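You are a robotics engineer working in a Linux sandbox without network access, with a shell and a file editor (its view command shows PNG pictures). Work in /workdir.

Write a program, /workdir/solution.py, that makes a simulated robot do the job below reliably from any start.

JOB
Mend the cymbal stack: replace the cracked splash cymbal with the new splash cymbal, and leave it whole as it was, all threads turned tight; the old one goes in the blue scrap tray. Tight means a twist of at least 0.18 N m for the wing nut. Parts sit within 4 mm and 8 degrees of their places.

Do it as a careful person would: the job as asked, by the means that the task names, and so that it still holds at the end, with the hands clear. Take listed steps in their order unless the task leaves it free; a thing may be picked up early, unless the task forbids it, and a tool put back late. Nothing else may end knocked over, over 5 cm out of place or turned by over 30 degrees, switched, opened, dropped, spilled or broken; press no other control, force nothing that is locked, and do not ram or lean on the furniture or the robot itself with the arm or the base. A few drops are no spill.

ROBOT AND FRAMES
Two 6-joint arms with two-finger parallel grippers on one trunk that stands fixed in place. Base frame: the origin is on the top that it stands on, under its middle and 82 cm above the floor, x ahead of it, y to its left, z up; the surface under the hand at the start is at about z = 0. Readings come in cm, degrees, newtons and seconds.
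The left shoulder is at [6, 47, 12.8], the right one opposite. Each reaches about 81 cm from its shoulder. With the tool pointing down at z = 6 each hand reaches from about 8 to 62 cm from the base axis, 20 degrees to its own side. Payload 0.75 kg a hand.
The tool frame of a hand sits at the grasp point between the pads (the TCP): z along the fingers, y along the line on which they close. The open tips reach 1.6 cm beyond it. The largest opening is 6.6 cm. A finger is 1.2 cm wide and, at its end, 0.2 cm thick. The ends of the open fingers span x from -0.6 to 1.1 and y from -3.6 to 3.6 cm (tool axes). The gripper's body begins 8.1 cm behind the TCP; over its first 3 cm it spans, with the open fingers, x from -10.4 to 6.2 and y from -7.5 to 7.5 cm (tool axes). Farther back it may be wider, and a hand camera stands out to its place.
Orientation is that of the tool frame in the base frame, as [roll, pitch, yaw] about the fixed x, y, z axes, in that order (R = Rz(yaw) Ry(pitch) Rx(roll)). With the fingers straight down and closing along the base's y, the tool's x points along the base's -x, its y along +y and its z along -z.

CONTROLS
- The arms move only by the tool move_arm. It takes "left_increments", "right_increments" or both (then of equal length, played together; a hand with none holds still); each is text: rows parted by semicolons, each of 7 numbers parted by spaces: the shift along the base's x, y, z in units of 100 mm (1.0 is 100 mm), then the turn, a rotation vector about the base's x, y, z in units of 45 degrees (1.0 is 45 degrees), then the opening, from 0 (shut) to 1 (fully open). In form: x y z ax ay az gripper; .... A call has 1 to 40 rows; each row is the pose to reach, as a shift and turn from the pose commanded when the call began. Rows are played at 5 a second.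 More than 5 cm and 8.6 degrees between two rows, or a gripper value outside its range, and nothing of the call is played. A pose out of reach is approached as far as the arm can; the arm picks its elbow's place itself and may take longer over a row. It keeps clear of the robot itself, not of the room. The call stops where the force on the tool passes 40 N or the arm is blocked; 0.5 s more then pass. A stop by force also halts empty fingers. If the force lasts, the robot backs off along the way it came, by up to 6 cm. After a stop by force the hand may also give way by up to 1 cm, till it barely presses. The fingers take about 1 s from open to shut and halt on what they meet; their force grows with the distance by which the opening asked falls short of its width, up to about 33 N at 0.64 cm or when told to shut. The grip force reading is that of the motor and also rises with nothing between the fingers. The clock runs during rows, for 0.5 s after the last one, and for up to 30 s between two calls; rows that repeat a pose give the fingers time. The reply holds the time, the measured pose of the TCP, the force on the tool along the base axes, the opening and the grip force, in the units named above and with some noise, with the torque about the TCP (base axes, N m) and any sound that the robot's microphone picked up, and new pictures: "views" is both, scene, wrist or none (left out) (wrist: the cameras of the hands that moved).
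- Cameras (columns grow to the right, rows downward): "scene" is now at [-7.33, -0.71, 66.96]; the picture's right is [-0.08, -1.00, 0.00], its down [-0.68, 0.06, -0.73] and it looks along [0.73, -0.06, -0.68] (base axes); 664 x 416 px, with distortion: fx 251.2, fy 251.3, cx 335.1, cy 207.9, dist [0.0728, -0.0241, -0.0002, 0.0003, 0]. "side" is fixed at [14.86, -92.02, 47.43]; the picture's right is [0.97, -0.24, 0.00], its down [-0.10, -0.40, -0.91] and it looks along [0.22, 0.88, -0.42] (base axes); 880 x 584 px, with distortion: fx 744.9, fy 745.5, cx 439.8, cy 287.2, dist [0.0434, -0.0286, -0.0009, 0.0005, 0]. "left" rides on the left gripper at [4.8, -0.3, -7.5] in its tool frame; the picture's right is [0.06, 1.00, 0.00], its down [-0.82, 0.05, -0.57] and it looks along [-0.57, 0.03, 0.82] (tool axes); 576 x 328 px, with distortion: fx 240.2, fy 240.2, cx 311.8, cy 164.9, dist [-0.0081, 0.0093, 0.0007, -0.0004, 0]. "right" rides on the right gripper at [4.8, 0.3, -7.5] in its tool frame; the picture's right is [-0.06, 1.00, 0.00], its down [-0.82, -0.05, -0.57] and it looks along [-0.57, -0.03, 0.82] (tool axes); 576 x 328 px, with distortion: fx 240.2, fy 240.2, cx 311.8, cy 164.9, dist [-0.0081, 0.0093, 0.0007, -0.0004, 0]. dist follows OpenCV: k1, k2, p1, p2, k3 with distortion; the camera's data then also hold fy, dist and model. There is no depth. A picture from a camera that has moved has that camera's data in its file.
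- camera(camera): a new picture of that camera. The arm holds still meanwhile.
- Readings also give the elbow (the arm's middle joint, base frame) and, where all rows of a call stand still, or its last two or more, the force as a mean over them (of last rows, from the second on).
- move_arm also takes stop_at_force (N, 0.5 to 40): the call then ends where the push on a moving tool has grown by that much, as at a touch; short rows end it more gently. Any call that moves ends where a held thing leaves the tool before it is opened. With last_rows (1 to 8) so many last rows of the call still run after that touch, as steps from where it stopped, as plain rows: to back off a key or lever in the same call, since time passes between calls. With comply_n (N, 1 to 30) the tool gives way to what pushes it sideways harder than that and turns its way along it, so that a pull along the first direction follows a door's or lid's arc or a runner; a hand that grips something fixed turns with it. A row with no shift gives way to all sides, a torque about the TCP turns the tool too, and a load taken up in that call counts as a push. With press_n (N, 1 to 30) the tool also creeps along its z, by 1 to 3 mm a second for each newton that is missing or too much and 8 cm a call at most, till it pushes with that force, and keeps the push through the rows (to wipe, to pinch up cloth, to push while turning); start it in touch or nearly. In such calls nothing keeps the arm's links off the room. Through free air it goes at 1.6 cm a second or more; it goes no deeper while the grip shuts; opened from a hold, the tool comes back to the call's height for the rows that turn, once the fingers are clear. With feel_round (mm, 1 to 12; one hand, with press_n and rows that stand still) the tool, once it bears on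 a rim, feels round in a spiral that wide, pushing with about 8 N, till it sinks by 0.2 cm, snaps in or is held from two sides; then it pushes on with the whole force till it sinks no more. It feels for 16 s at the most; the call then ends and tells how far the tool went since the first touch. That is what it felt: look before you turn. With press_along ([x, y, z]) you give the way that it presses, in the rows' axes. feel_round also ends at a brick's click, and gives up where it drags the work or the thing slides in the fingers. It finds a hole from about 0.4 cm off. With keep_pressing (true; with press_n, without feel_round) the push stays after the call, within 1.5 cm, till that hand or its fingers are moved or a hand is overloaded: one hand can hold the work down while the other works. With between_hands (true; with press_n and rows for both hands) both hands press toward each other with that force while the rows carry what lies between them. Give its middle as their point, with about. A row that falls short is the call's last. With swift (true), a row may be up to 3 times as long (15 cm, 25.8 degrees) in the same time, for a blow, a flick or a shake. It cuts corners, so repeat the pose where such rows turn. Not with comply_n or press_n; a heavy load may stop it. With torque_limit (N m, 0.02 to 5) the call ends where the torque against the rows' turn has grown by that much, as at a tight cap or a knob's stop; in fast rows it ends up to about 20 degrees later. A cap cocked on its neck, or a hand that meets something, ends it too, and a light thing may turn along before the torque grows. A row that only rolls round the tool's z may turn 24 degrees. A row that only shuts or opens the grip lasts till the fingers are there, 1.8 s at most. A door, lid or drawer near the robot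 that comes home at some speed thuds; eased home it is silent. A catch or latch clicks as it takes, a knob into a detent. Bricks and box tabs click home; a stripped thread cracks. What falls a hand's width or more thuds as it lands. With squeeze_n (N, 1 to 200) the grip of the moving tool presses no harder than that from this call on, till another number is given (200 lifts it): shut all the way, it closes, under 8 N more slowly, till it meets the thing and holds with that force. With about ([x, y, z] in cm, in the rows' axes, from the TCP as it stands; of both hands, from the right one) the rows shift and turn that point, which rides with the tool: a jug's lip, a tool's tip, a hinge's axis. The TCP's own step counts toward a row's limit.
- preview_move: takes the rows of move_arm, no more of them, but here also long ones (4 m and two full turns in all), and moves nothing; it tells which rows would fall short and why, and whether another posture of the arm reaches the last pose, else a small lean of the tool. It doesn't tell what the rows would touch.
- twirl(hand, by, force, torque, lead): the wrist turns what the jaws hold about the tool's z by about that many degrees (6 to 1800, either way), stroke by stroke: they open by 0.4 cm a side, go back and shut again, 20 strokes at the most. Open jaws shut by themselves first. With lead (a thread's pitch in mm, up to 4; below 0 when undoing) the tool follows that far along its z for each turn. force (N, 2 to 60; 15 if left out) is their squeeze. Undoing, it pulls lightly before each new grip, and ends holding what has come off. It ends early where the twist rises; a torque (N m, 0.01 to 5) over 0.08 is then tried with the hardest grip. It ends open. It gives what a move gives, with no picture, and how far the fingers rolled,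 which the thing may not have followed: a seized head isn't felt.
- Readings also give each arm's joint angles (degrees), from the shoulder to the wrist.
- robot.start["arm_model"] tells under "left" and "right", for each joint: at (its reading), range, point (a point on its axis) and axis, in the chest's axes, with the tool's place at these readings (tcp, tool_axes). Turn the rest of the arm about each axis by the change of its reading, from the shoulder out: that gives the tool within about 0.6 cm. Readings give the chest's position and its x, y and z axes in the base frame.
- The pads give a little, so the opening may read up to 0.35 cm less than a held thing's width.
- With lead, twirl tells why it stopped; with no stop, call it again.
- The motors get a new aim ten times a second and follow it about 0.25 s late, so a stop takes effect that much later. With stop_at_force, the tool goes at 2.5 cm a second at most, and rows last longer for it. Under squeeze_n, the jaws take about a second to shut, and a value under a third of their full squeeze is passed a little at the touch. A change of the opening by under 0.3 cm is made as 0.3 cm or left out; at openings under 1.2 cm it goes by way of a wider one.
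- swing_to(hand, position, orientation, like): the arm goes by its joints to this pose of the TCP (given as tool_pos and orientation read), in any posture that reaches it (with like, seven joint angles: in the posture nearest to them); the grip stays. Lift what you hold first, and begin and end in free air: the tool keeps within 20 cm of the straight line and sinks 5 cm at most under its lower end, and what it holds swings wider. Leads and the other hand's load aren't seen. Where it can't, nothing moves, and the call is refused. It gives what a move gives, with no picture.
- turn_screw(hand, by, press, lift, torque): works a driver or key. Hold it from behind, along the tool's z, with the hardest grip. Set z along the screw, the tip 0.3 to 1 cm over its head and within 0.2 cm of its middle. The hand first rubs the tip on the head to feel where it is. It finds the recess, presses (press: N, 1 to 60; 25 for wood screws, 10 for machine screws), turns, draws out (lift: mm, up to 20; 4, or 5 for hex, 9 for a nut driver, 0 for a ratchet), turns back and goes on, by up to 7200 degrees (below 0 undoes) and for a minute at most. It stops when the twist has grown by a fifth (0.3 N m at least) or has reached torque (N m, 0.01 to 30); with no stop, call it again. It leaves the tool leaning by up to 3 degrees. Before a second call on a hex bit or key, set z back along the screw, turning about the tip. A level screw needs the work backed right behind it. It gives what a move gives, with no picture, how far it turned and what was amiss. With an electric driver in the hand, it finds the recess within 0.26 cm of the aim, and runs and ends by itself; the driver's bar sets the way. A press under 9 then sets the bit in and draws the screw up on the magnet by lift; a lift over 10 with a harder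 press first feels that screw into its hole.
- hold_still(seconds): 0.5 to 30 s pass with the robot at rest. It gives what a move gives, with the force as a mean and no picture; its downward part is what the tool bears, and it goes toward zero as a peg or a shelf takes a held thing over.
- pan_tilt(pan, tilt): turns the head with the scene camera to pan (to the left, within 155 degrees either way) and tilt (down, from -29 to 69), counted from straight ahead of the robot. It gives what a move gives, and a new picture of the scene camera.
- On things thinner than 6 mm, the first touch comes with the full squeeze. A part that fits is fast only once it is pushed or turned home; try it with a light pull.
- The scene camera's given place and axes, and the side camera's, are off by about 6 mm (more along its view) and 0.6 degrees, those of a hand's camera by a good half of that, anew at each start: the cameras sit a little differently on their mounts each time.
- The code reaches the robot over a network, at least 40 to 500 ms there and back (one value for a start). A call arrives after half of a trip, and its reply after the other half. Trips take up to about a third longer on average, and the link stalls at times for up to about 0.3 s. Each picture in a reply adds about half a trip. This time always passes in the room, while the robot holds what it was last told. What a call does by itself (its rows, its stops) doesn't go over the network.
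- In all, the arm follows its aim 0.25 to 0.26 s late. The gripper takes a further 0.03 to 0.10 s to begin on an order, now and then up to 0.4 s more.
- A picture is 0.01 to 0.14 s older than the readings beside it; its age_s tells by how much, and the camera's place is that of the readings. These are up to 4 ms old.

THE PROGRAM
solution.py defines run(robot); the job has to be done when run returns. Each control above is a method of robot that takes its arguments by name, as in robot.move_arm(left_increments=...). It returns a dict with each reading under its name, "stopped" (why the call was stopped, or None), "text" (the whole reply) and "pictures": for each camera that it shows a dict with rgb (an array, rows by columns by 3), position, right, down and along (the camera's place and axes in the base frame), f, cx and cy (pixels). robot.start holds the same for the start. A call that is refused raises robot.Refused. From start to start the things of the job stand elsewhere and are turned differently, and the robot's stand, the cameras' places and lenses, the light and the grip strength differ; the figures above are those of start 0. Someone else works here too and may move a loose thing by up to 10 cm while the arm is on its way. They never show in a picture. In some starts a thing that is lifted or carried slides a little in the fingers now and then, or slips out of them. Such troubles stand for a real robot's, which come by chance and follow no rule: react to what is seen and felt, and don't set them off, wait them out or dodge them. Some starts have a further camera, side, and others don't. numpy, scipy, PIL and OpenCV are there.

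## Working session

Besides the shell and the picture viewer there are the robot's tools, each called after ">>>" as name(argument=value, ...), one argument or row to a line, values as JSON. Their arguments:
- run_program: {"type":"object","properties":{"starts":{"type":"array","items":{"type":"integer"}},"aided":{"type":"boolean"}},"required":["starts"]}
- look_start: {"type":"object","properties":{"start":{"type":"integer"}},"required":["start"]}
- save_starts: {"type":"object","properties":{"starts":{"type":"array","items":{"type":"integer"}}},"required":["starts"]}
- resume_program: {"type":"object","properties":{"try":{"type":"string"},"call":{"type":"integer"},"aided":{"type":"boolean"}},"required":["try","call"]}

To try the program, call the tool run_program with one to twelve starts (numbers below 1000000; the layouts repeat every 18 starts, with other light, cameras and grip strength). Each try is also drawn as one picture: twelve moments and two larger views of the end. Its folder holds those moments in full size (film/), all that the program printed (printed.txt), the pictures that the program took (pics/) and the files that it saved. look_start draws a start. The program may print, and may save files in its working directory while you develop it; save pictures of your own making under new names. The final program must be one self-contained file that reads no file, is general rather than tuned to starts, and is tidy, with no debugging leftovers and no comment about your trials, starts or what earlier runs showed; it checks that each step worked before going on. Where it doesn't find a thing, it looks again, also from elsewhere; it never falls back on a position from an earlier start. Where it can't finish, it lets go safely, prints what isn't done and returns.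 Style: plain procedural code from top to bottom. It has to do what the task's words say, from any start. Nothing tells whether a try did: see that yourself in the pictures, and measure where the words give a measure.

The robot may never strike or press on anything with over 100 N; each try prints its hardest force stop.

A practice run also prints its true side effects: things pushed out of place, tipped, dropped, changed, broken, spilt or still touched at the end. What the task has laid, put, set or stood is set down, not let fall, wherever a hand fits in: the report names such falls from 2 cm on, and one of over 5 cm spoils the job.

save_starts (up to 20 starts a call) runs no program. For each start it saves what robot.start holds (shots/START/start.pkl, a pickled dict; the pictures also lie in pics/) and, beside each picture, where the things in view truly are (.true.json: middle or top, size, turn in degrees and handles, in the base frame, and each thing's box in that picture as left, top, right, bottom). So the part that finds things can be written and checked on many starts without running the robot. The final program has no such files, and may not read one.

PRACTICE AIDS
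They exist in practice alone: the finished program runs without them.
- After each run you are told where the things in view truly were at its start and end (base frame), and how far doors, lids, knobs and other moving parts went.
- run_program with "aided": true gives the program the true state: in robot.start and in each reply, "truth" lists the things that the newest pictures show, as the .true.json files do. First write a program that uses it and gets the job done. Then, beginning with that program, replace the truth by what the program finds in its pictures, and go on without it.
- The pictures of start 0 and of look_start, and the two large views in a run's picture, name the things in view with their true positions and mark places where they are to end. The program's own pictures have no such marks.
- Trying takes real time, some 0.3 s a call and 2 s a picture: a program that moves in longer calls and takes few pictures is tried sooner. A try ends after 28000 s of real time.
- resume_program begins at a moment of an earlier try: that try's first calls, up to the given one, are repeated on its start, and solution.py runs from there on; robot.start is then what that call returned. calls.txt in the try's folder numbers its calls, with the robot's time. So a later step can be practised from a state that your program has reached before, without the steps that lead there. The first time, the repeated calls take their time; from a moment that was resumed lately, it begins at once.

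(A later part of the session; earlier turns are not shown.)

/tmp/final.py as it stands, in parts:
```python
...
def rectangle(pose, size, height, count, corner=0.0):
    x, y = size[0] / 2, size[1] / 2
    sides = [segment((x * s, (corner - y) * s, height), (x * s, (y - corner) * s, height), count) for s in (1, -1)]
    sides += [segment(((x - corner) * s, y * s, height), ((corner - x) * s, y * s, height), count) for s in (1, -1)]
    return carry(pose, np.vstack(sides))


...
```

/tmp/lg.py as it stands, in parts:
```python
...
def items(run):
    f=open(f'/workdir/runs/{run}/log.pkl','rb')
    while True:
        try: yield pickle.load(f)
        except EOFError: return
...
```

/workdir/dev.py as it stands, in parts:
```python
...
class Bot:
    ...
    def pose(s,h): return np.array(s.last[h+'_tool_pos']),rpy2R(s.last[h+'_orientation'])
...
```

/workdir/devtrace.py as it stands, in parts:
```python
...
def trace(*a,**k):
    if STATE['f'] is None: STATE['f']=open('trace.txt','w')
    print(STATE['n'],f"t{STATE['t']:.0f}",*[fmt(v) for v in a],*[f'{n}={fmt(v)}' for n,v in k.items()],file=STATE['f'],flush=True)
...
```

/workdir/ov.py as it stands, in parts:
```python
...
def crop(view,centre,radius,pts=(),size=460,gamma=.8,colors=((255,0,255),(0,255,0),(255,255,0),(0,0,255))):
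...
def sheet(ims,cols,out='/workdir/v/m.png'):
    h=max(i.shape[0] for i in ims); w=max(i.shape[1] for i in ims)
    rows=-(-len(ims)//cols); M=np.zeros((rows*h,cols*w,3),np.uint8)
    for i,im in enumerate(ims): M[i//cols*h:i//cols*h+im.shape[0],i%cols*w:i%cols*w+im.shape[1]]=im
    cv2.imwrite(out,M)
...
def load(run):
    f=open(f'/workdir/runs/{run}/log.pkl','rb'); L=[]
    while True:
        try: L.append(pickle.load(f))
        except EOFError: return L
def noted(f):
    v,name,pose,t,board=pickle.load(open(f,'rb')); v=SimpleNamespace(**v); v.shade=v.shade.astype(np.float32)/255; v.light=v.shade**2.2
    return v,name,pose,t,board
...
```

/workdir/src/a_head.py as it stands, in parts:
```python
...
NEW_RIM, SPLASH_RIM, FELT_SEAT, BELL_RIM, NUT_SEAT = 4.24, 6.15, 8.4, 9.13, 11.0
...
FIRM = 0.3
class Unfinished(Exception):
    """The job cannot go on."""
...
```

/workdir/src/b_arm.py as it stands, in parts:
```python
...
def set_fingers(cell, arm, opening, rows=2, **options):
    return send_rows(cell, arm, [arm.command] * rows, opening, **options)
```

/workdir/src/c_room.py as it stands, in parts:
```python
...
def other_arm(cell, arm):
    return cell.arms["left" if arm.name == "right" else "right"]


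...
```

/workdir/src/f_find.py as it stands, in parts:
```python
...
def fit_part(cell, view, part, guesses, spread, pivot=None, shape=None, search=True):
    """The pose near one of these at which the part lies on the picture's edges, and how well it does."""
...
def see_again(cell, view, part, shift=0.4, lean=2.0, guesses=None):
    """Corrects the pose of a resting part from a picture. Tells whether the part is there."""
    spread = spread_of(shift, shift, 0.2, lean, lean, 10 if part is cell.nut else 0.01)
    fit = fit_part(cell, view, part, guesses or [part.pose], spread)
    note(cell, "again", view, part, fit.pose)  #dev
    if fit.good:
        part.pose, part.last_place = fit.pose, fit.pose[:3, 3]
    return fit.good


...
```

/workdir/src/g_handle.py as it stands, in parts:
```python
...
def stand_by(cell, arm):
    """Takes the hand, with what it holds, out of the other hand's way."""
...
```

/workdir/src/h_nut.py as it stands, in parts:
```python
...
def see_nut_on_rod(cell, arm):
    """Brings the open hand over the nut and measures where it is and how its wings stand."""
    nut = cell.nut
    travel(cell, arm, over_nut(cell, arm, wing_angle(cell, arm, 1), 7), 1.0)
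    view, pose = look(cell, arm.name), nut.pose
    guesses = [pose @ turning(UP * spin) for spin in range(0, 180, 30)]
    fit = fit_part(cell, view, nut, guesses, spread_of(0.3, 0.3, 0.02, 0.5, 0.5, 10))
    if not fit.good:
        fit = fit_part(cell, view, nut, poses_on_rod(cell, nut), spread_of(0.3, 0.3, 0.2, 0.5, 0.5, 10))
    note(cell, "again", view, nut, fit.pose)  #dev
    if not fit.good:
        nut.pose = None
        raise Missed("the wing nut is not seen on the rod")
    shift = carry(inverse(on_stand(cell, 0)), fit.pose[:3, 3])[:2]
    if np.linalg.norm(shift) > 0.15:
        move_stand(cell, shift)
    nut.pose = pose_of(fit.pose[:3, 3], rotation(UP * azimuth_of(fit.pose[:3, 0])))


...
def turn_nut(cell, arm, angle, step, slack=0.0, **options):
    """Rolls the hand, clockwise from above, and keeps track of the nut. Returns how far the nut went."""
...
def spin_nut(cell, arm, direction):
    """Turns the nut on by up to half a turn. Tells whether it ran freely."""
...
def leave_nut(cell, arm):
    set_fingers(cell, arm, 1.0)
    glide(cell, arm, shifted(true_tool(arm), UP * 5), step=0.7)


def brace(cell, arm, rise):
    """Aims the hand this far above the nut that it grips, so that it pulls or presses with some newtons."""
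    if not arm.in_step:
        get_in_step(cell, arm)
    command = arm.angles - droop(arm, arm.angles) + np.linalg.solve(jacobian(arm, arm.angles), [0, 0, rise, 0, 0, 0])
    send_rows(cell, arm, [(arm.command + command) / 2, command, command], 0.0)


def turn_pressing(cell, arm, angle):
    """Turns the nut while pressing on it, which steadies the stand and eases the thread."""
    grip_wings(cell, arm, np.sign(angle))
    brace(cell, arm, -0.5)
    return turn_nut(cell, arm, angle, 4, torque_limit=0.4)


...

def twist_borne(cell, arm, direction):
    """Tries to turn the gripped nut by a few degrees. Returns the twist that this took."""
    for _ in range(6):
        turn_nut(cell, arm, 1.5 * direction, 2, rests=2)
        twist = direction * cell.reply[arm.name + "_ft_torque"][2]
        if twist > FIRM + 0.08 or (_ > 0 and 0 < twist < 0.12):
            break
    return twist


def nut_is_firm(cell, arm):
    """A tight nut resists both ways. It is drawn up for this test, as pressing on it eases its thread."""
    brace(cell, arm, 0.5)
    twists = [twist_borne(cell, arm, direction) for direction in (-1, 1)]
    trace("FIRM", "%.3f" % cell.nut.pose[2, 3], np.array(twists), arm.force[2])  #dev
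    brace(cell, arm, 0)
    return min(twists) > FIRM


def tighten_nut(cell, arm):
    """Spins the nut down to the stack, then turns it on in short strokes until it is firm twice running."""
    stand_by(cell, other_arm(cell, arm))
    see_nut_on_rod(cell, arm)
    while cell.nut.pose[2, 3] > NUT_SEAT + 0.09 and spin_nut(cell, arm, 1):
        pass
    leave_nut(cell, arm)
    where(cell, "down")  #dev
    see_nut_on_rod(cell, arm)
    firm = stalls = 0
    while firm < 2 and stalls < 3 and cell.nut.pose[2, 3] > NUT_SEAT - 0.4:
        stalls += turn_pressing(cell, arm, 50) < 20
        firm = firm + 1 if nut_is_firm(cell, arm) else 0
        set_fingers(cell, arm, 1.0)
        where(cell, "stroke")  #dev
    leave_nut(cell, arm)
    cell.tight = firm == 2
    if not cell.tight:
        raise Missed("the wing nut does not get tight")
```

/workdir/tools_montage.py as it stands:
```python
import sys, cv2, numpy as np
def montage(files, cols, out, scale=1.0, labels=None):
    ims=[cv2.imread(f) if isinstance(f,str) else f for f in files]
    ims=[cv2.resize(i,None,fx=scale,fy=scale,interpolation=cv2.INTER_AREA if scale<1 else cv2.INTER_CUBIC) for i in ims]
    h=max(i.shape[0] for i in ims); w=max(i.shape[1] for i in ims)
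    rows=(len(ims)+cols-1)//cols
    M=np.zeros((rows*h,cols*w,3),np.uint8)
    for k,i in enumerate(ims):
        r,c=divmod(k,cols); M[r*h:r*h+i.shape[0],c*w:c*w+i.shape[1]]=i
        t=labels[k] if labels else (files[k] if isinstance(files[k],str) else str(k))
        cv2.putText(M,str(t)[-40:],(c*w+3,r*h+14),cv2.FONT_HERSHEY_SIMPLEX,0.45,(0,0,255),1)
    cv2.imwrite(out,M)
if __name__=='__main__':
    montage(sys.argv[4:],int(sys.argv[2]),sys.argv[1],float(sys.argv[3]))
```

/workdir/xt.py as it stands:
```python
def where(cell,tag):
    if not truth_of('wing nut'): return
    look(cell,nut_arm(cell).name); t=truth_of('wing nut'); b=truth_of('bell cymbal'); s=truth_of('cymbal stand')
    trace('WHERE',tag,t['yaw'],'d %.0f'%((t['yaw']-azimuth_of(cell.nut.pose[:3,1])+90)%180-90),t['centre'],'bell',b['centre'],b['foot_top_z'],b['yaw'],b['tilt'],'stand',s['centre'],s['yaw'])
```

```bash
cd /workdir && ./tr 055 "turn|WHERE|FIRM|STAND|NOTE|MISSED" 170 | sed 's/the call stopped//' | head -120
```

```text
337 t788 NOTE again nut true [ 0.   0.1 13.1] tilt 0 yaw -40.00 err [ 0.   -0.07  0.04]
341 t800 turn 170.24 149.40 11.721 [ 0.25 -0.12  2.78] 3.12 T 0.03 F 2.20 None
346 t811 turn 200.84 180.20 11.659 [ 0.34 -0.04  2.94] 3.12 T 0.06 F -2.20 None
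350 t821 turn 200.64 180.10 11.596 [ 0.28 -0.08  2.94] 3.12 T 0.07 F -2.00 None
354 t830 turn 200.54 179.90 11.534 [ 0.31 -0.1   3.15] 3.12 T 0.06 F 0.50 None
359 t842 turn 200.64 180.40 11.471 [ 0.24 -0.11  2.93] 3.12 T 0.07 F -0.80 None
363 t852 turn 200.24 179.70 11.409 [ 0.25 -0.07  3.  ] 3.12 T 0.05 F 1.10 None
367 t861 turn 200.54 180.20 11.346 [ 0.21 -0.07  3.06] 3.12 T 0.07 F 1.90 None
371 t871 turn 200.34 179.80 11.284 [ 0.17 -0.13  3.09] 3.12 T 0.03 F -1.10 None
377 t883 turn 200.54 179.80 11.221 [ 0.24 -0.14  2.72] 3.12 T 0.05 F 1.60 None
381 t893 turn 200.74 180.20 11.159 [ 0.26 -0.14  2.68] 3.12 T 0.03 F 0.30 None
386 t904 turn 200.54 180.30 11.096 [ 0.27 -0.07  2.78] 3.12 T 0.05 F 1.90 None
390 t914 turn 200.24 179.60 11.034 [ 0.26 -0.08  2.85] 3.08 T 0.04 F -3.10 None
394 t918 WHERE down -5.00 d 5 [38.3, -9.9, 12.4] bell [38.2, -10.0, 10.0] [9.1, 11.0] -153.00 0 stand [38.3, -9.9, 6.9] -90.00
397 t925 NOTE again nut true [ 0.   0.1 12.4] tilt 0 yaw -5.00 err [ 0.01 -0.05  0.02]
402 t937 turn 50 49.60 11.031 [-0.09 -0.01  2.24] 5.07 T 0.05 F 6.80 None
404 t940 turn -1.50 -1.10 11.031 [-0.08 -0.02  2.24] 5.07 T -0.02 F -9.00 None
405 t941 turn -1.50 -1.70 11.032 [-0.08 -0.01  2.25] 5.07 T -0.03 F -11.90 None
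406 t942 turn 1.50 0.80 11.032 [-0.09 -0.03  2.25] 5.07 T 0.04 F -4.40 None
407 t943 turn 1.50 1.40 11.031 [-0.09 -0.03  2.24] 5.07 T 0.02 F -5.30 None
407 t943 FIRM 11.031 [0.03 0.02] -5.30
410 t946 WHERE stroke -55.00 d -0 [38.3, -9.9, 12.4] bell [38.2, -10.0, 10.0] [9.1, 11.0] -153.00 0 stand [38.3, -9.9, 6.9] -90.00
415 t955 turn 50 49.70 11.014 [-0.08  0.01  2.28] 5.07 T 0.08 F 9.50 None
417 t957 turn -1.50 -1.10 11.014 [-0.07  0.02  2.29] 5.07 T -0.03 F -9.90 None
418 t958 turn -1.50 -1.50 11.015 [-0.08  0.02  2.28] 5.07 T -0.01 F -8.40 None
419 t960 turn 1.50 0.50 11.015 [-0.08  0.02  2.28] 5.07 T 0.03 F -9.10 None
420 t961 turn 1.50 2.00 11.014 [-0.08  0.01  2.29] 5.07 T 0.03 F -7.30 None
420 t961 FIRM 11.014 [0.01 0.03] -7.30
423 t963 WHERE stroke -104.00 d 0 [38.3, -9.9, 12.4] bell [38.2, -10.0, 10.0] [9.1, 11.0] -153.00 0 stand [38.3, -9.9, 6.9] -90.00
427 t971 turn 50 49.60 10.997 [-0.09  0.02  2.31] 5.07 T 0.08 F 10.00 None
429 t973 turn -1.50 -1.10 10.997 [-0.09  0.03  2.33] 5.07 T -0.05 F -8.90 None
430 t974 turn -1.50 -1.40 10.998 [-0.09  0.03  2.33] 5.07 T -0.02 F -9.00 None
431 t976 turn 1.50 0.60 10.997 [-0.08  0.04  2.34] 5.07 T 0.07 F -12.50 None
432 t977 turn 1.50 1.30 10.997 [-0.08  0.03  2.33] 5.07 T 0.02 F -4.50 None
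432 t977 FIRM 10.997 [0.02 0.02] -4.50
435 t979 WHERE stroke -153.00 d 0 [38.3, -9.9, 12.3] bell [38.2, -10.0, 10.0] [9.0, 10.9] -153.00 0 stand [38.3, -9.9, 6.9] -90.00
440 t990 turn 50 49.70 10.980 [-0.04  0.03  2.36] 5.07 T 0.04 F 7.70 None
442 t992 turn -1.50 -0.80 10.980 [-0.03  0.04  2.37] 5.07 T -0.06 F -9.50 None
443 t994 turn -1.50 -1.80 10.981 [-0.04  0.04  2.37] 5.07 T -0.02 F -8.30 None
444 t995 turn 1.50 0.50 10.981 [-0.04  0.04  2.37] 5.07 T 0.08 F -8.20 None
445 t996 turn 1.50 1.40 10.980 [-0.04  0.04  2.36] 5.07 T 0.08 F -9.30 None
445 t996 FIRM 10.980 [0.02 0.08] -9.30
448 t998 WHERE stroke 157.00 d -1 [38.3, -9.9, 12.3] bell [38.2, -10.0, 10.0] [9.0, 10.9] -153.00 0 stand [38.3, -9.9, 6.9] -90.00
452 t1006 turn 50 49.70 10.963 [-0.05  0.    2.43] 5.07 T 0.04 F 4.50 None
454 t1009 turn -1.50 -0.20 10.963 [-0.06  0.01  2.43] 5.07 T -0.19 F -9.70 None
455 t1010 turn -1.50 -1.30 10.963 [-0.06 -0.    2.44] 5.07 T -0.19 F -12.90 None
456 t1011 turn -1.50 -1.80 10.964 [-0.05  0.01  2.44] 5.07 T -0.17 F -14.60 None
457 t1012 turn -1.50 -1.60 10.964 [-0.06  0.    2.44] 5.07 T -0.09 F -12.90 None
458 t1014 turn 1.50 -0.00 10.964 [-0.06  0.    2.43] 5.07 T 0.09 F -7.40 None
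459 t1015 turn 1.50 0.70 10.964 [-0.06  0.    2.43] 5.07 T 0.19 F -6.00 None
460 t1016 turn 1.50 1.20 10.964 [-0.06  0.    2.43] 5.07 T 0.15 F -7.90 None
461 t1017 turn 1.50 1.50 10.963 [-0.06  0.    2.43] 5.07 T 0.20 F -8.70 None
462 t1018 turn 1.50 1.60 10.963 [-0.07 -0.    2.43] 5.07 T 0.19 F -9.30 None
463 t1020 turn 1.50 1.20 10.962 [-0.07 -0.    2.43] 5.07 T 0.25 F -9.30 None
463 t1020 FIRM 10.962 [0.09 0.25] -9.30
466 t1023 WHERE stroke 106.00 d -1 [38.3, -9.9, 12.3] bell [38.2, -10.0, 10.0] [9.0, 10.9] -153.00 0 stand [38.3, -9.9, 6.9] -90.00
471 t1032 turn 50 49.70 10.945 [ 0.01 -0.07  2.37] 5.07 T 0.06 F 8.70 None
473 t1034 turn -1.50 -0.10 10.945 [ 0.01 -0.07  2.41] 5.07 T -0.22 F -14.20 None
474 t1035 turn -1.50 -0.10 10.945 [ 0.   -0.07  2.4 ] 5.07 T -0.38 F -7.50 None
475 t1036 turn -1.50 -0.20 10.945 [ 0.   -0.07  2.4 ] 5.07 T -0.63 F -8.50 None
476 t1038 turn 1.50 -0.10 10.945 [-0.   -0.08  2.4 ] 5.07 T -0.40 F -9.10 None
477 t1039 turn 1.50 -0.20 10.945 [ 0.   -0.08  2.41] 5.07 T -0.13 F -6.40 None
478 t1040 turn 1.50 0.10 10.945 [ 0.   -0.08  2.41] 5.07 T 0.08 F -4.90 None
478 t1040 FIRM 10.945 [0.63 0.08] -4.90
481 t1043 WHERE stroke 57.00 d -0 [38.3, -9.9, 12.3] bell [38.2, -10.0, 10.0] [9.0, 10.9] -153.00 0 stand [38.3, -9.9, 6.9] -90.00
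486 t1050 turn 50 22.60 10.937 [-0.14  0.05  2.31] 5.11 T -0.08 F 5.10 stopped in row 9 (right hand): the torque grew by the amount asked; the commanded pose is now the m
489 t1054 turn -1.50 -0.10 10.937 [-0.14  0.05  2.35] 5.11 T -0.22 F -14.20 None
490 t1055 turn -1.50 -0.10 10.937 [-0.15  0.04  2.35] 5.11 T -0.40 F -7.10 None
491 t1056 turn 1.50 -0.10 10.938 [-0.15  0.04  2.35] 5.11 T -0.21 F -8.70 None
492 t1057 turn 1.50 -0.00 10.938 [-0.15  0.03  2.35] 5.11 T 0.08 F -3.30 None
492 t1057 FIRM 10.938 [0.4  0.08] -3.30
495 t1060 WHERE stroke 37.00 d 2 [38.3, -10.0, 12.3] bell [38.2, -10.1, 10.0] [9.0, 10.9] -153.00 0 stand [38.3, -10.0, 6.9] -90.00
502 t1071 turn 50 2.70 10.937 [-0.14  0.02  2.03] 5.11 T -0.06 F 4.30 stopped in row 4 (right hand): the torque grew by the amount asked; the commanded pose is now the me
505 t1074 turn -1.50 -0.20 10.937 [-0.15  0.02  2.06] 5.11 T -0.19 F -14.00 None
506 t1075 turn -1.50 -0.10 10.937 [-0.15  0.01  2.05] 5.11 T -0.38 F -6.90 None
507 t1077 turn -1.50 -1.30 10.937 [-0.13 -0.03  2.06] 5.11 T -0.45 F -7.80 None
508 t1078 turn 1.50 -0.10 10.937 [-0.12 -0.03  2.06] 5.11 T -0.22 F -11.00 None
509 t1079 turn 1.50 0.00 10.937 [-0.13 -0.03  2.04] 5.11 T -0.04 F -4.10 None
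510 t1080 turn 1.50 0.00 10.937 [-0.13 -0.03  2.04] 5.11 T 0.21 F -3.70 None
511 t1082 turn 1.50 0.20 10.937 [-0.13 -0.03  2.05] 5.11 T 0.47 F -9.80 None
511 t1082 FIRM 10.937 [0.45 0.47] -9.80
514 t1084 WHERE stroke 37.00 d 3 [38.2, -10.0, 12.3] bell [38.2, -10.1, 10.0] [9.0, 10.9] -153.00 0 stand [38.2, -10.0, 6.9] -90.00
519 t1091 turn 50 2.60 10.936 [-0.2   0.1   2.04] 5.07 T -0.06 F -0.60 stopped in row 4 (right hand): the torque grew by the amount asked; the commanded pose is now the m
522 t1094 turn -1.50 -0.00 10.936 [-0.2   0.1   2.06] 5.07 T -0.25 F -5.70 None
523 t1096 turn -1.50 -0.20 10.936 [-0.2   0.1   2.06] 5.07 T -0.47 F -5.80 None
524 t1097 turn 1.50 0.00 10.936 [-0.2   0.09  2.07] 5.07 T -0.24 F -12.60 None
525 t1098 turn 1.50 -0.10 10.936 [-0.2   0.09  2.08] 5.07 T 0.01 F -12.70 None
525 t1098 FIRM 10.936 [0.47 0.01] -12.70
528 t1100 WHERE stroke 39.00 d 7 [38.2, -10.0, 12.3] bell [38.2, -10.1, 10.0] [9.0, 10.9] -153.00 0 stand [38.2, -10.0, 6.9] -90.00
534 t1109 turn 50 5.70 10.934 [-0.21  0.13  2.09] 5.07 T -0.25 F 0.20 stopped in row 4 (right hand): the torque grew by the amount asked; the commanded pose is now the me
537 t1112 turn -1.50 -0.00 10.934 [-0.22  0.12  2.11] 5.07 T -0.25 F -13.90 None
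538 t1113 turn -1.50 -0.10 10.934 [-0.23  0.12  2.11] 5.07 T -0.48 F -9.00 None
539 t1115 turn 1.50 -0.10 10.934 [-0.23  0.12  2.11] 5.07 T -0.24 F -9.40 None
540 t1116 turn 1.50 -0.00 10.934 [-0.22  0.12  2.12] 5.07 T -0.01 F -14.60 None
541 t1117 turn 1.50 0.00 10.934 [-0.23  0.1   2.1 ] 5.07 T 0.21 F -1.80 None
542 t1118 turn 1.50 0.40 10.934 [-0.23  0.11  2.11] 5.07 T 0.44 F -6.50 None
542 t1118 FIRM 10.934 [0.48 0.44] -6.50
545 t1121 WHERE stroke 38.00 d 12 [38.2, -10.0, 12.3] bell [38.1, -10.1, 10.0] [9.0, 10.9] -153.00 0 stand [38.2, -10.0, 6.9] -90.00
547 t1125 MISSED the nut does not get tight
549 t1126 NOTE again nut true [-0.1  0.  12.3] tilt 0 yaw 38.00 err [-0.02 -0.05  0.02]
552 t1131 WHERE down 38.00 d -1 [38.2, -10.0, 12.3] bell [38.1, -10.1, 10.0] [9.0, 10.9] -153.00 0 stand [38.2, -10.0, 6.9] -90.00
554 t1133 NOTE again nut true [-0.1  0.  12.3] tilt 0 yaw 38.00 err [-0.01 -0.05  0.02]
559 t1143 turn 50 3.30 10.945 [-0.   -0.09  2.26] 5.11 T -0.05 F 4.50 stopped in row 4 (right hand): the torque grew by the amount asked; the commanded pose is now the me
562 t1146 turn -1.50 -0.00 10.945 [-0.   -0.09  2.29] 5.11 T -0.22 F -7.90 None
563 t1147 turn -1.50 -0.30 10.945 [-0.   -0.1   2.29] 5.11 T -0.45 F -7.10 None
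564 t1149 turn 1.50 -0.20 10.945 [ 0.01 -0.09  2.29] 5.11 T -0.22 F -12.60 None
565 t1150 turn 1.50 0.10 10.945 [-0.01 -0.12  2.29] 5.11 T 0.05 F -8.10 None
565 t1150 FIRM 10.945 [0.45 0.05] -8.10
568 t1152 WHERE stroke 37.00 d 4 [38.2, -10.0, 12.3] bell [38.1, -10.1, 10.0] [9.0, 10.9] -153.00 0 stand [38.2, -10.0, 6.9] -90.00
573 t1159 turn 50 1.70 10.944 [-0.07 -0.01  2.28] 5.11 T -0.05 F 4.30 stopped in row 3 (right hand): the torque grew by the amount asked; the commanded pose is now the me
576 t1162 turn -1.50 -0.10 10.944 [-0.07 -0.02  2.31] 5.11 T -0.20 F -12.90 None
577 t1164 turn -1.50 -1.30 10.945 [-0.18  0.05  2.31] 5.11 T -0.26 F -8.70 None
578 t1165 turn -1.50 -0.50 10.945 [-0.18  0.04  2.32] 5.11 T -0.41 F -8.30 None
579 t1166 turn 1.50 0.00 10.945 [-0.18  0.04  2.32] 5.11 T -0.17 F -12.10 None
580 t1167 turn 1.50 0.00 10.945 [-0.18  0.04  2.31] 5.11 T 0.05 F -12.60 None
580 t1167 FIRM 10.945 [0.41 0.05] -12.60
583 t1170 WHERE stroke 38.00 d 4 [38.1, -10.0, 12.3] bell [38.0, -10.1, 10.0] [9.0, 10.9] -151.00 0 stand [38.1, -10.0, 6.9] -88.00
589 t1178 turn 50 1.50 10.944 [-0.19  0.02  2.31] 5.11 T -0.07 F 4.10 stopped in row 3 (right hand): the torque grew by the amount asked; the commanded pose is now the me
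592 t1181 turn -1.50 -0.00 10.944 [-0.19  0.03  2.33] 5.11 T -0.22 F -7.00 None
593 t1182 turn -1.50 -0.20 10.944 [-0.19  0.03  2.33] 5.11 T -0.45 F -6.80 None
```

```bash
cd /workdir && python - <<'E'
s=open('src/h_nut.py').read()
a=s.index('def twist_borne')
s=s[:a]+'''def twist_borne(cell, arm, direction):
    """Tries to turn the gripped nut by a few degrees. Returns the twist that this took."""
    turned, twist = 0.0, 0.0
    for _ in range(8):
        turned += turn_nut(cell, arm, (1.0 if twist > 0.2 else 2.0) * direction, 2, rests=2)
        twist = direction * cell.reply[arm.name + "_ft_torque"][2]
        if twist > FIRM + 0.03 or turned > 2.5:
            break
    return twist


def nut_is_firm(cell, arm):
    """A tight nut resists both ways. It is drawn up for this test, as pressing on it eases its thread."""
    brace(cell, arm, 0.35)
    firm = twist_borne(cell, arm, -1) > FIRM and twist_borne(cell, arm, 1) > FIRM
    trace("FIRM", "%.3f" % cell.nut.pose[2, 3], firm, arm.force[2])  #dev
    brace(cell, arm, 0)
    set_fingers(cell, arm, 1.0)
    return firm


def tighten_nut(cell, arm):
    """Spins the nut down to the stack, then turns it on in short strokes until it is firm twice running."""
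    stand_by(cell, other_arm(cell, arm))
    see_nut_on_rod(cell, arm)
    if cell.nut.pose[2, 3] > NUT_SEAT + 0.08:
        while cell.nut.pose[2, 3] > NUT_SEAT + 0.08 and spin_nut(cell, arm, 1):
            pass
        leave_nut(cell, arm)
        where(cell, "down")  #dev
        see_nut_on_rod(cell, arm)
    firm = stalls = 0
    while firm < 2 and stalls < 2 and cell.nut.pose[2, 3] > NUT_SEAT - 0.4:
        stalls += turn_pressing(cell, arm, 15 if firm else 45) < 10
        firm = firm + 1 if nut_is_firm(cell, arm) else 0
        where(cell, "stroke")  #dev
    leave_nut(cell, arm)
    cell.tight = firm == 2
    if not cell.tight:
        raise Unfinished("the wing nut does not get tight")
'''
s=s.replace('''    if not fit.good:
        fit = fit_part(cell, view, nut, poses_on_rod''','''    if fit.good:
        fit.pose[2, 3] = pose[2, 3]
    else:
        fit = fit_part(cell, view, nut, poses_on_rod''')
open('src/h_nut.py','w').write(s)
E
./mk
```

```text
(no output)
```

>>> run_program(
  starts=[1,2,3,4,10,14],
  aided=true,
)

```text
start 1: the program ran to its end; ended at 1061 s after 472 calls; force stops 0; side effects: none; picture: runs/056_start1/film.png
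truly, at the start (base frame, cm): new splash cymbal middle [39.3, 36.0, 5.4], turned -90.0 degrees; bell cymbal middle [38.3, 10.0, 10.0], turned -90.0 degrees; wing nut middle [38.3, 10.0, 12.4], turned -90.0 degrees; cracked splash cymbal middle [38.3, 10.0, 7.2], turned -90.0 degrees; scrap top [35.8, -15.0, 1.2], turned -90.0 degrees; cymbal stand middle [38.3, 10.0, 6.9], turned -90.0 degrees; blue scrap tray middle [35.8, -15.0, 2.2], turned -90.0 degrees; cymbal board middle [35.8, 9.5, 3.8], turned -90.0 degrees; cymbal leaflet middle [62.7, 6.3, 13.3], turned -89.0 degrees
truly, at the end (base frame, cm): new splash cymbal middle [38.2, 10.1, 7.2], turned -40.0 degrees; bell cymbal middle [38.1, 10.0, 10.0], turned -120.0 degrees; wing nut middle [38.3, 10.1, 12.3], turned 132.0 degrees; cracked splash cymbal middle [34.3, -15.8, 2.4], turned -125.0 degrees; scrap top [35.7, -15.0, 1.2], turned -90.0 degrees; blue scrap tray middle [35.7, -15.0, 2.2], turned -90.0 degrees; cymbal stand middle [38.3, 10.1, 6.9], turned -90.0 degrees; cymbal board middle [35.8, 9.5, 3.8], turned -90.0 degrees
Done: the new splash is on the stack, the wing nut is tight, the cracked splash is in the tray.

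start 2: the program ran to its end; ended at 1049 s after 508 calls; force stops 0; side effects: none; picture: runs/056_start2/film.png
truly, at the start (base frame, cm): new splash cymbal middle [29.3, 26.0, 5.4], turned -90.0 degrees; bell cymbal middle [28.3, 0.0, 10.0], turned -90.0 degrees; wing nut middle [28.3, 0.0, 12.4], turned -90.0 degrees; cracked splash cymbal middle [28.3, 0.0, 7.2], turned -90.0 degrees; scrap top [25.8, -25.0, 1.2], turned -90.0 degrees; cymbal stand middle [28.3, 0.0, 6.9], turned -90.0 degrees; cymbal leaflet middle [52.1, -0.6, 13.3], turned -90.0 degrees; cymbal board middle [25.8, -0.5, 3.8], turned -90.0 degrees; blue scrap tray middle [25.8, -25.0, 2.2], turned -90.0 degrees
truly, at the end (base frame, cm): new splash cymbal middle [28.3, 0.1, 7.2], turned -76.0 degrees; bell cymbal middle [28.2, -0.1, 10.0], turned -95.0 degrees; wing nut middle [28.3, -0.1, 12.3], turned -64.0 degrees; cracked splash cymbal middle [26.2, -23.9, 2.4], turned -71.0 degrees; scrap top [25.8, -25.0, 1.2], turned -90.0 degrees; blue scrap tray middle [25.8, -25.0, 2.2], turned -90.0 degrees
Done: the new splash is on the stack, the wing nut is tight, the cracked splash is in the tray.

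start 3: the program ran to its end; ended at 1009 s after 502 calls; force stops 0; side effects: none; picture: runs/056_start3/film.png
truly, at the start (base frame, cm): new splash cymbal middle [39.3, 21.0, 5.4], turned -90.0 degrees; bell cymbal middle [38.3, -5.0, 10.0], turned -90.0 degrees; wing nut middle [38.3, -5.0, 12.4], turned -90.0 degrees; cracked splash cymbal middle [38.3, -5.0, 7.2], turned -90.0 degrees; scrap top [35.8, -30.0, 1.2], turned -90.0 degrees; cymbal stand middle [38.3, -5.0, 6.9], turned -90.0 degrees; blue scrap tray middle [35.8, -30.0, 2.2], turned -90.0 degrees; cymbal board middle [35.8, -5.5, 3.8], turned -90.0 degrees; cymbal leaflet middle [62.1, -7.3, 13.3], turned -88.0 degrees
truly, at the end (base frame, cm): new splash cymbal middle [38.2, -4.9, 7.2], turned -101.0 degrees; thick felt middle [38.3, -5.1, 9.5], turned -171.0 degrees; bell cymbal middle [38.2, -5.0, 10.0], turned -117.0 degrees; wing nut middle [38.3, -5.0, 12.3], turned 57.0 degrees; cracked splash cymbal middle [34.3, -29.0, 2.4], turned -114.0 degrees; scrap top [35.6, -30.1, 1.2], turned -90.0 degrees; blue scrap tray middle [35.6, -30.1, 2.2], turned -90.0 degrees; cymbal stand middle [38.3, -5.0, 6.9], turned -90.0 degrees
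Done: the new splash is on the stack, the wing nut is tight, the cracked splash is in the tray.

start 4: the program ran to its end; ended at 473 s after 210 calls; force stops 0; side effects: cy bell is still touched; picture: runs/056_start4/film.png
truly, at the start (base frame, cm): new splash cymbal middle [29.3, 26.0, 5.4], turned -90.0 degrees; bell cymbal middle [28.3, 0.0, 10.0], turned -90.0 degrees; wing nut middle [28.3, 0.0, 12.4], turned -90.0 degrees; cracked splash cymbal middle [28.3, 0.0, 7.2], turned -90.0 degrees; scrap top [25.8, -25.0, 1.2], turned -90.0 degrees; cymbal stand middle [28.3, 0.0, 6.9], turned -90.0 degrees; cymbal leaflet middle [52.8, 3.2, 13.3], turned -92.0 degrees; cymbal board middle [25.8, -0.5, 3.8], turned -90.0 degrees; blue scrap tray middle [25.8, -25.0, 2.2], turned -90.0 degrees
truly, at the end (base frame, cm): thin felt middle [28.3, -0.1, 7.6], turned -92.0 degrees; new splash cymbal middle [29.3, 26.0, 5.4], turned -90.0 degrees; thick felt middle [15.4, -7.1, 2.0], turned -112.0 degrees; bell cymbal middle [29.1, 32.2, 23.1], turned 2.0 degrees; wing nut middle [15.3, 6.5, 2.2], turned -151.0 degrees; cracked splash cymbal middle [27.2, -26.0, 2.4], turned -56.0 degrees; scrap top [25.8, -25.0, 1.2], turned -90.0 degrees; blue scrap tray middle [25.8, -25.0, 2.2], turned -90.0 degrees; cymbal stand middle [28.3, 0.0, 6.9], turned -90.0 degrees; cymbal board middle [25.8, -0.5, 3.8], turned -90.0 degrees
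Setback: the cracked splash does not lie flat in the tray.
Setback: the right arm has no room for the next move.
Setback: the right arm has no room for the next move.
Setback: the right arm has no room for the next move.
Setback: the right arm has no room for the next move.
Setback: the right arm has no room for the next move.
Setback: the right arm has no room for the next move.
Setback: the right arm has no room for the next move.
Setback: the right arm has no room for the next move.
Setback: the right arm has no room for the next move.
Setback: the right arm has no room for the next move.
Setback: the right arm has no room for the next move.
Setback: the right arm has no room for the next move.
Setback: the right arm has no room for the next move.
Setback: the right arm has no room for the next move.
Setback: the right arm has no room for the next move.
Setback: the left arm has no room for the next move.
Setback: the left arm has no room for the next move.
Setback: the left arm has no room for the next move.
Stopped, because too many steps went wrong. Not done: the new splash is not on the rod; the red felt is not on the rod; the bell cymbal is not on the rod; the wing nut is not on the rod; the cracked splash is not in the scrap tray; the wing nut is not tight.

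start 10: the program ran to its end; ended at 1173 s after 502 calls; force stops 0; side effects: none; picture: runs/056_start10/film.png
truly, at the start (base frame, cm): new splash cymbal middle [34.3, 21.0, 5.4], turned -90.0 degrees; bell cymbal middle [33.3, -5.0, 10.0], turned -90.0 degrees; wing nut middle [33.3, -5.0, 12.4], turned -90.0 degrees; cracked splash cymbal middle [33.3, -5.0, 7.2], turned -90.0 degrees; scrap top [30.8, -30.0, 1.2], turned -90.0 degrees; cymbal stand middle [33.3, -5.0, 6.9], turned -90.0 degrees; blue scrap tray middle [30.8, -30.0, 2.2], turned -90.0 degrees; cymbal board middle [30.8, -5.5, 3.8], turned -90.0 degrees; cymbal leaflet middle [56.6, -2.9, 13.3], turned -91.0 degrees
truly, at the end (base frame, cm): new splash cymbal middle [33.3, -4.9, 7.2], turned -84.0 degrees; thick felt middle [33.2, -5.0, 9.5], turned 157.0 degrees; bell cymbal middle [33.2, -5.1, 10.0], turned -152.0 degrees; wing nut middle [33.3, -5.0, 12.3], turned 58.0 degrees; cracked splash cymbal middle [32.3, -30.5, 2.4], turned -54.0 degrees; scrap top [30.8, -30.0, 1.2], turned -90.0 degrees; blue scrap tray middle [30.8, -30.0, 2.2], turned -90.0 degrees; cymbal stand middle [33.3, -5.0, 6.9], turned -90.0 degrees; cymbal board middle [30.8, -5.5, 3.8], turned -90.0 degrees
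Setback: the bell cymbal did not go over the rod.
Done: the new splash is on the stack, the wing nut is tight, the cracked splash is in the tray.

start 14: the program ran to its end; ended at 557 s after 239 calls; force stops 0; side effects: cy bell is still touched; picture: runs/056_start14/film.png
truly, at the start (base frame, cm): new splash cymbal middle [34.3, 31.0, 5.4], turned -90.0 degrees; bell cymbal middle [33.3, 5.0, 10.0], turned -90.0 degrees; wing nut middle [33.3, 5.0, 12.4], turned -90.0 degrees; cracked splash cymbal middle [33.3, 5.0, 7.2], turned -90.0 degrees; scrap top [30.8, -20.0, 1.2], turned -90.0 degrees; blue scrap tray middle [30.8, -20.0, 2.2], turned -90.0 degrees; cymbal stand middle [33.3, 5.0, 6.9], turned -90.0 degrees; cymbal board middle [30.8, 4.5, 3.8], turned -90.0 degrees; cymbal leaflet middle [57.3, 10.3, 13.3], turned -89.0 degrees
truly, at the end (base frame, cm): thin felt middle [33.3, 4.9, 7.6], turned -88.0 degrees; new splash cymbal middle [34.3, 31.0, 5.4], turned -90.0 degrees; thick felt middle [20.4, 6.0, 2.0], turned -153.0 degrees; bell cymbal middle [29.1, 32.8, 23.2], turned 4.0 degrees; wing nut middle [20.4, -2.0, 2.2], turned -28.0 degrees; cracked splash cymbal middle [32.3, -21.2, 2.4], turned -52.0 degrees; scrap top [30.8, -20.0, 1.2], turned -90.0 degrees; blue scrap tray middle [30.8, -20.0, 2.2], turned -90.0 degrees; cymbal stand middle [33.3, 5.0, 6.9], turned -90.0 degrees; cymbal board middle [30.8, 4.5, 3.8], turned -90.0 degrees; cymbal leaflet middle [57.3, 10.3, 13.3], turned -89.0 degrees
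Setback: the cracked splash does not lie flat in the tray.
Setback: the right arm has no room for the next move.
Setback: the right arm has no room for the next move.
Setback: the right arm has no room for the next move.
Setback: the right arm has no room for the next move.
Setback: the right arm has no room for the next move.
Setback: the right arm has no room for the next move.
Setback: the right arm has no room for the next move.
Setback: the right arm has no room for the next move.
Setback: the right arm has no room for the next move.
Setback: the right arm has no room for the next move.
Setback: the right arm has no room for the next move.
Setback: the right arm has no room for the next move.
Setback: the right arm has no room for the next move.
Setback: the right arm has no room for the next move.
Setback: the right arm has no room for the next move.
Setback: the left arm has no room for the next move.
Setback: the left arm has no room for the next move.
Setback: the left arm has no room for the next move.
Stopped, because too many steps went wrong. Not done: the new splash is not on the rod; the red felt is not on the rod; the bell cymbal is not on the rod; the wing nut is not on the rod; the cracked splash is not in the scrap tray; the wing nut is not tight.
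```

```bash
cd /workdir; for s in 1 2 3 10; do echo == $s; ./tr 056_start$s/ "FIRM|STAND|pull|STOPPED|LOST|failed" 110 2>/dev/null || true; done 2>&1 | head -5; cat > tr <<'E'
#!/bin/bash
# tr RUN [grep pattern] [width]
d=/workdir/runs/$1; [ -d $d ] || d=$(ls -d /workdir/runs/$1* | head -1)
grep -E "${2:-STEP|MISSED|LOST|STOP|TEXT|failed|no route}" $d/trace.txt | sed 's/np.float64//g; s/ cymbal//g; s/ splash//g; s/wing //g; s/red //g' | cut -c1-${3:-230}
E
for s in 1 2 3 10; do echo == $s; ./tr 056_start$s "FIRM|STAND|pull|STOPPED|LOST|failed" 110; done; for s in 4 14; do echo == $s; ./tr 056_start$s "tray|fit cracked|NOTE again cracked" 200 | head -12; done
```

```text
== 1
/workdir/runs/056_start1/solution.py:FIRM = 0.3
/workdir/runs/056_start1/solution.py:            trace("LOST", arm.held.name, arm.width, carry(true_tool(arm),
/workdir/runs/056_start1/solution.py:    trace("settle failed", miss)  #dev
/workdir/runs/056_start1/solution.py:    trace("STAND", cell.stand, shift)  #dev
== 1
137 t339 pull 0.53 [-1.7  1.3 -4.4]
381 t929 FIRM 11.005 False -9.40
391 t943 FIRM 10.991 False -8.10
401 t958 FIRM 10.977 False -10.50
411 t972 FIRM 10.963 False -11.40
421 t989 FIRM 10.948 False -6.20
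433 t1006 FIRM 10.934 False -8.30
448 t1027 FIRM 10.919 True -6.50
463 t1047 FIRM 10.914 True -2.00
== 2
149 t332 pull 0.65 [-4.2  7.7 -5.1]
416 t927 FIRM 11.007 False -6.00
426 t940 FIRM 10.992 False -5.00
436 t954 FIRM 10.978 False -5.10
449 t971 FIRM 10.964 False -5.20
461 t989 FIRM 10.950 False -5.50
471 t1002 FIRM 10.936 False -4.90
486 t1021 FIRM 10.920 True -5.00
499 t1036 FIRM 10.915 True -5.60
== 3
141 t311 pull 0.45 [-5.  -6.7 -4.3]
156 t334 pull 0.92 [-7.3 -8.1 -4.5]
410 t892 FIRM 11.007 False -2.10
420 t905 FIRM 10.992 False -1.80
431 t919 FIRM 10.978 False 0.80
444 t936 FIRM 10.964 False 0.00
454 t950 FIRM 10.950 False -8.20
464 t963 FIRM 10.936 False -10.60
480 t984 FIRM 10.920 True -6.80
494 t1000 FIRM 10.915 True -0.40
== 10
142 t356 pull 0.38 [-0.7  0.3 -2. ]
155 t381 pull 0.60 [-0.6 -0.4 -5.7]
415 t1034 FIRM 11.006 False -6.10
427 t1053 FIRM 10.992 False -8.20
437 t1069 FIRM 10.977 False -1.40
447 t1085 FIRM 10.963 False -8.10
459 t1106 FIRM 10.949 False -3.40
469 t1123 FIRM 10.935 False -10.50
481 t1142 FIRM 10.919 True -9.00
494 t1160 FIRM 10.914 True -7.80
== 4
190 t429 fit cracked [ 0.08 -0.06  6.16] [ 0.07 -0.09  0.18] share=0.92 n=77 miss=0.22
190 t429 NOTE again cracked true [ 0.  -0.1  7.3] tilt 0 yaw -93.00 err [ 0.08  0.04 -0.02]
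196 t444 fit cracked [-0.01 -0.65 13.85] [-20.46   0.56   0.26] share=0.97 n=133 miss=0.15
197 t444 tray [-0.82 -0.06 -0.01  0.   -0.01  0.  ] share=1.00 n=44
199 t450 fit cracked [ -3.68 -23.76  10.54] [-21.01  -1.54  10.21] share=0.99 n=137 miss=0.10
200 t450 tray [-0.    0.04  0.01 -0.01  0.   -0.05] share=0.90 n=35
210 t473 fit cracked [ -1.06 -26.07   1.21] [ 0.18 -0.32  0.13] share=1.00 n=150 miss=0.08
210 t473 NOTE again cracked true [ -1.1 -26.    2.4] tilt 0 yaw -56.00 err [ 0.12 -0.08 -0.07]
210 t473 MISSED the cracked does not lie flat in the tray
== 14
219 t512 fit cracked [ 0.06 -0.03  6.19] [-0.04 -0.06 -0.42] share=0.83 n=69 miss=0.26
219 t512 NOTE again cracked true [0.  0.  7.3] tilt 0 yaw -90.00 err [ 0.06 -0.03  0.01]
225 t527 fit cracked [-0.1  -0.68 13.59] [-21.09   1.26   0.09] share=0.98 n=132 miss=0.13
226 t527 tray [-0.96 -0.06 -0.02  0.01 -0.01  0.01] share=1.00 n=45
228 t534 fit cracked [ -3.89 -24.07  10.47] [-20.9   -3.29  19.43] share=0.99 n=136 miss=0.12
229 t534 tray [-0.02  0.05  0.   -0.01  0.01 -0.14] share=0.93 n=37
239 t557 fit cracked [ -1.04 -26.26   1.23] [ 0.08 -0.11 -0.55] share=0.97 n=146 miss=0.15
239 t557 NOTE again cracked true [ -1.  -26.2   2.4] tilt 0 yaw -52.00 err [-0.23 -0.05 -0.05]
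239 t557 MISSED the cracked does not lie flat in the tray
```

```bash
cd /workdir && python - <<'E'
from ov import *
ims=[]
for run,n in (('056_start4','188'),('056_start14','217')):
    fs=sorted(glob.glob(f'runs/{run}/c_[0-9]*.pkl'),key=lambda f:int(f.split('/c_')[1].split('_')[0]))
    cell=SimpleNamespace(**pickle.load(open(fs[1],'rb'))[1])
    f=sorted(glob.glob(f'runs/{run}/n_*_held.pkl'))[-2]; print(f)
    v,name,pose,t,board=noted(f)
    T=cell.tray
    ims.append(crop(v,T[:3,3],17,[rectangle(T,(23.4,23.4),3.5,15,2),rectangle(T,(23.4,23.4),.8,15,2),rectangle(T,(22.8,22.8),1.2,15,2)],600))
sheet(ims,2)
import json
for t in json.load(open('shots/0/pics/000_scene.true.json'))['things']: print({k:v for k,v in t.items() if k!='box'})
E
```

```text
runs/056_start4/n_0196_13_held.pkl
runs/056_start14/n_0225_13_held.pkl
{'name': 'new splash cymbal', 'centre': [39.3, 16.0, 5.4], 'size': [20.0, 20.0, 2.3], 'yaw': -90.0, 'tilt': 0, 'foot_top_z': [4.2, 6.5]}
{'name': 'bell cymbal', 'centre': [38.3, -10.0, 10.0], 'size': [14.0, 14.0, 1.9], 'yaw': -90.0, 'tilt': 0, 'foot_top_z': [9.1, 11.0]}
{'name': 'wing nut', 'centre': [38.3, -10.0, 12.4], 'size': [5.2, 3.2, 2.8], 'yaw': -90.0, 'tilt': 0, 'foot_top_z': [11.0, 13.8]}
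{'name': 'cracked splash cymbal', 'centre': [38.3, -10.0, 7.2], 'size': [20.0, 20.0, 2.3], 'yaw': -90.0, 'tilt': 0, 'foot_top_z': [6.1, 8.4]}
{'name': 'scrap', 'top': [35.8, -35.0, 1.2], 'size': [22.9, 22.9], 'yaw': -90.0}
{'name': 'blue scrap tray', 'centre': [35.8, -35.0, 2.2], 'size': [23.5, 23.5, 2.8], 'yaw': -90.0, 'tilt': 0, 'foot_top_z': [0.8, 3.6]}
{'name': 'cymbal stand', 'centre': [38.3, -10.0, 6.9], 'size': [13.2, 13.2, 12.2], 'yaw': -90.0, 'tilt': 0, 'foot_top_z': [0.8, 13.0]}
{'name': 'cymbal board', 'centre': [35.8, -10.5, 3.8], 'size': [74.0, 28.0, 7.5], 'yaw': -90.0, 'tilt': 0, 'foot_top_z': [0.0, 7.5]}
{'name': 'cymbal leaflet', 'centre': [61.7, -15.8, 13.3], 'size': [42.0, 19.3, 26.5], 'yaw': -88.0, 'tilt': 0, 'foot_top_z': [0.0, 26.5]}
```

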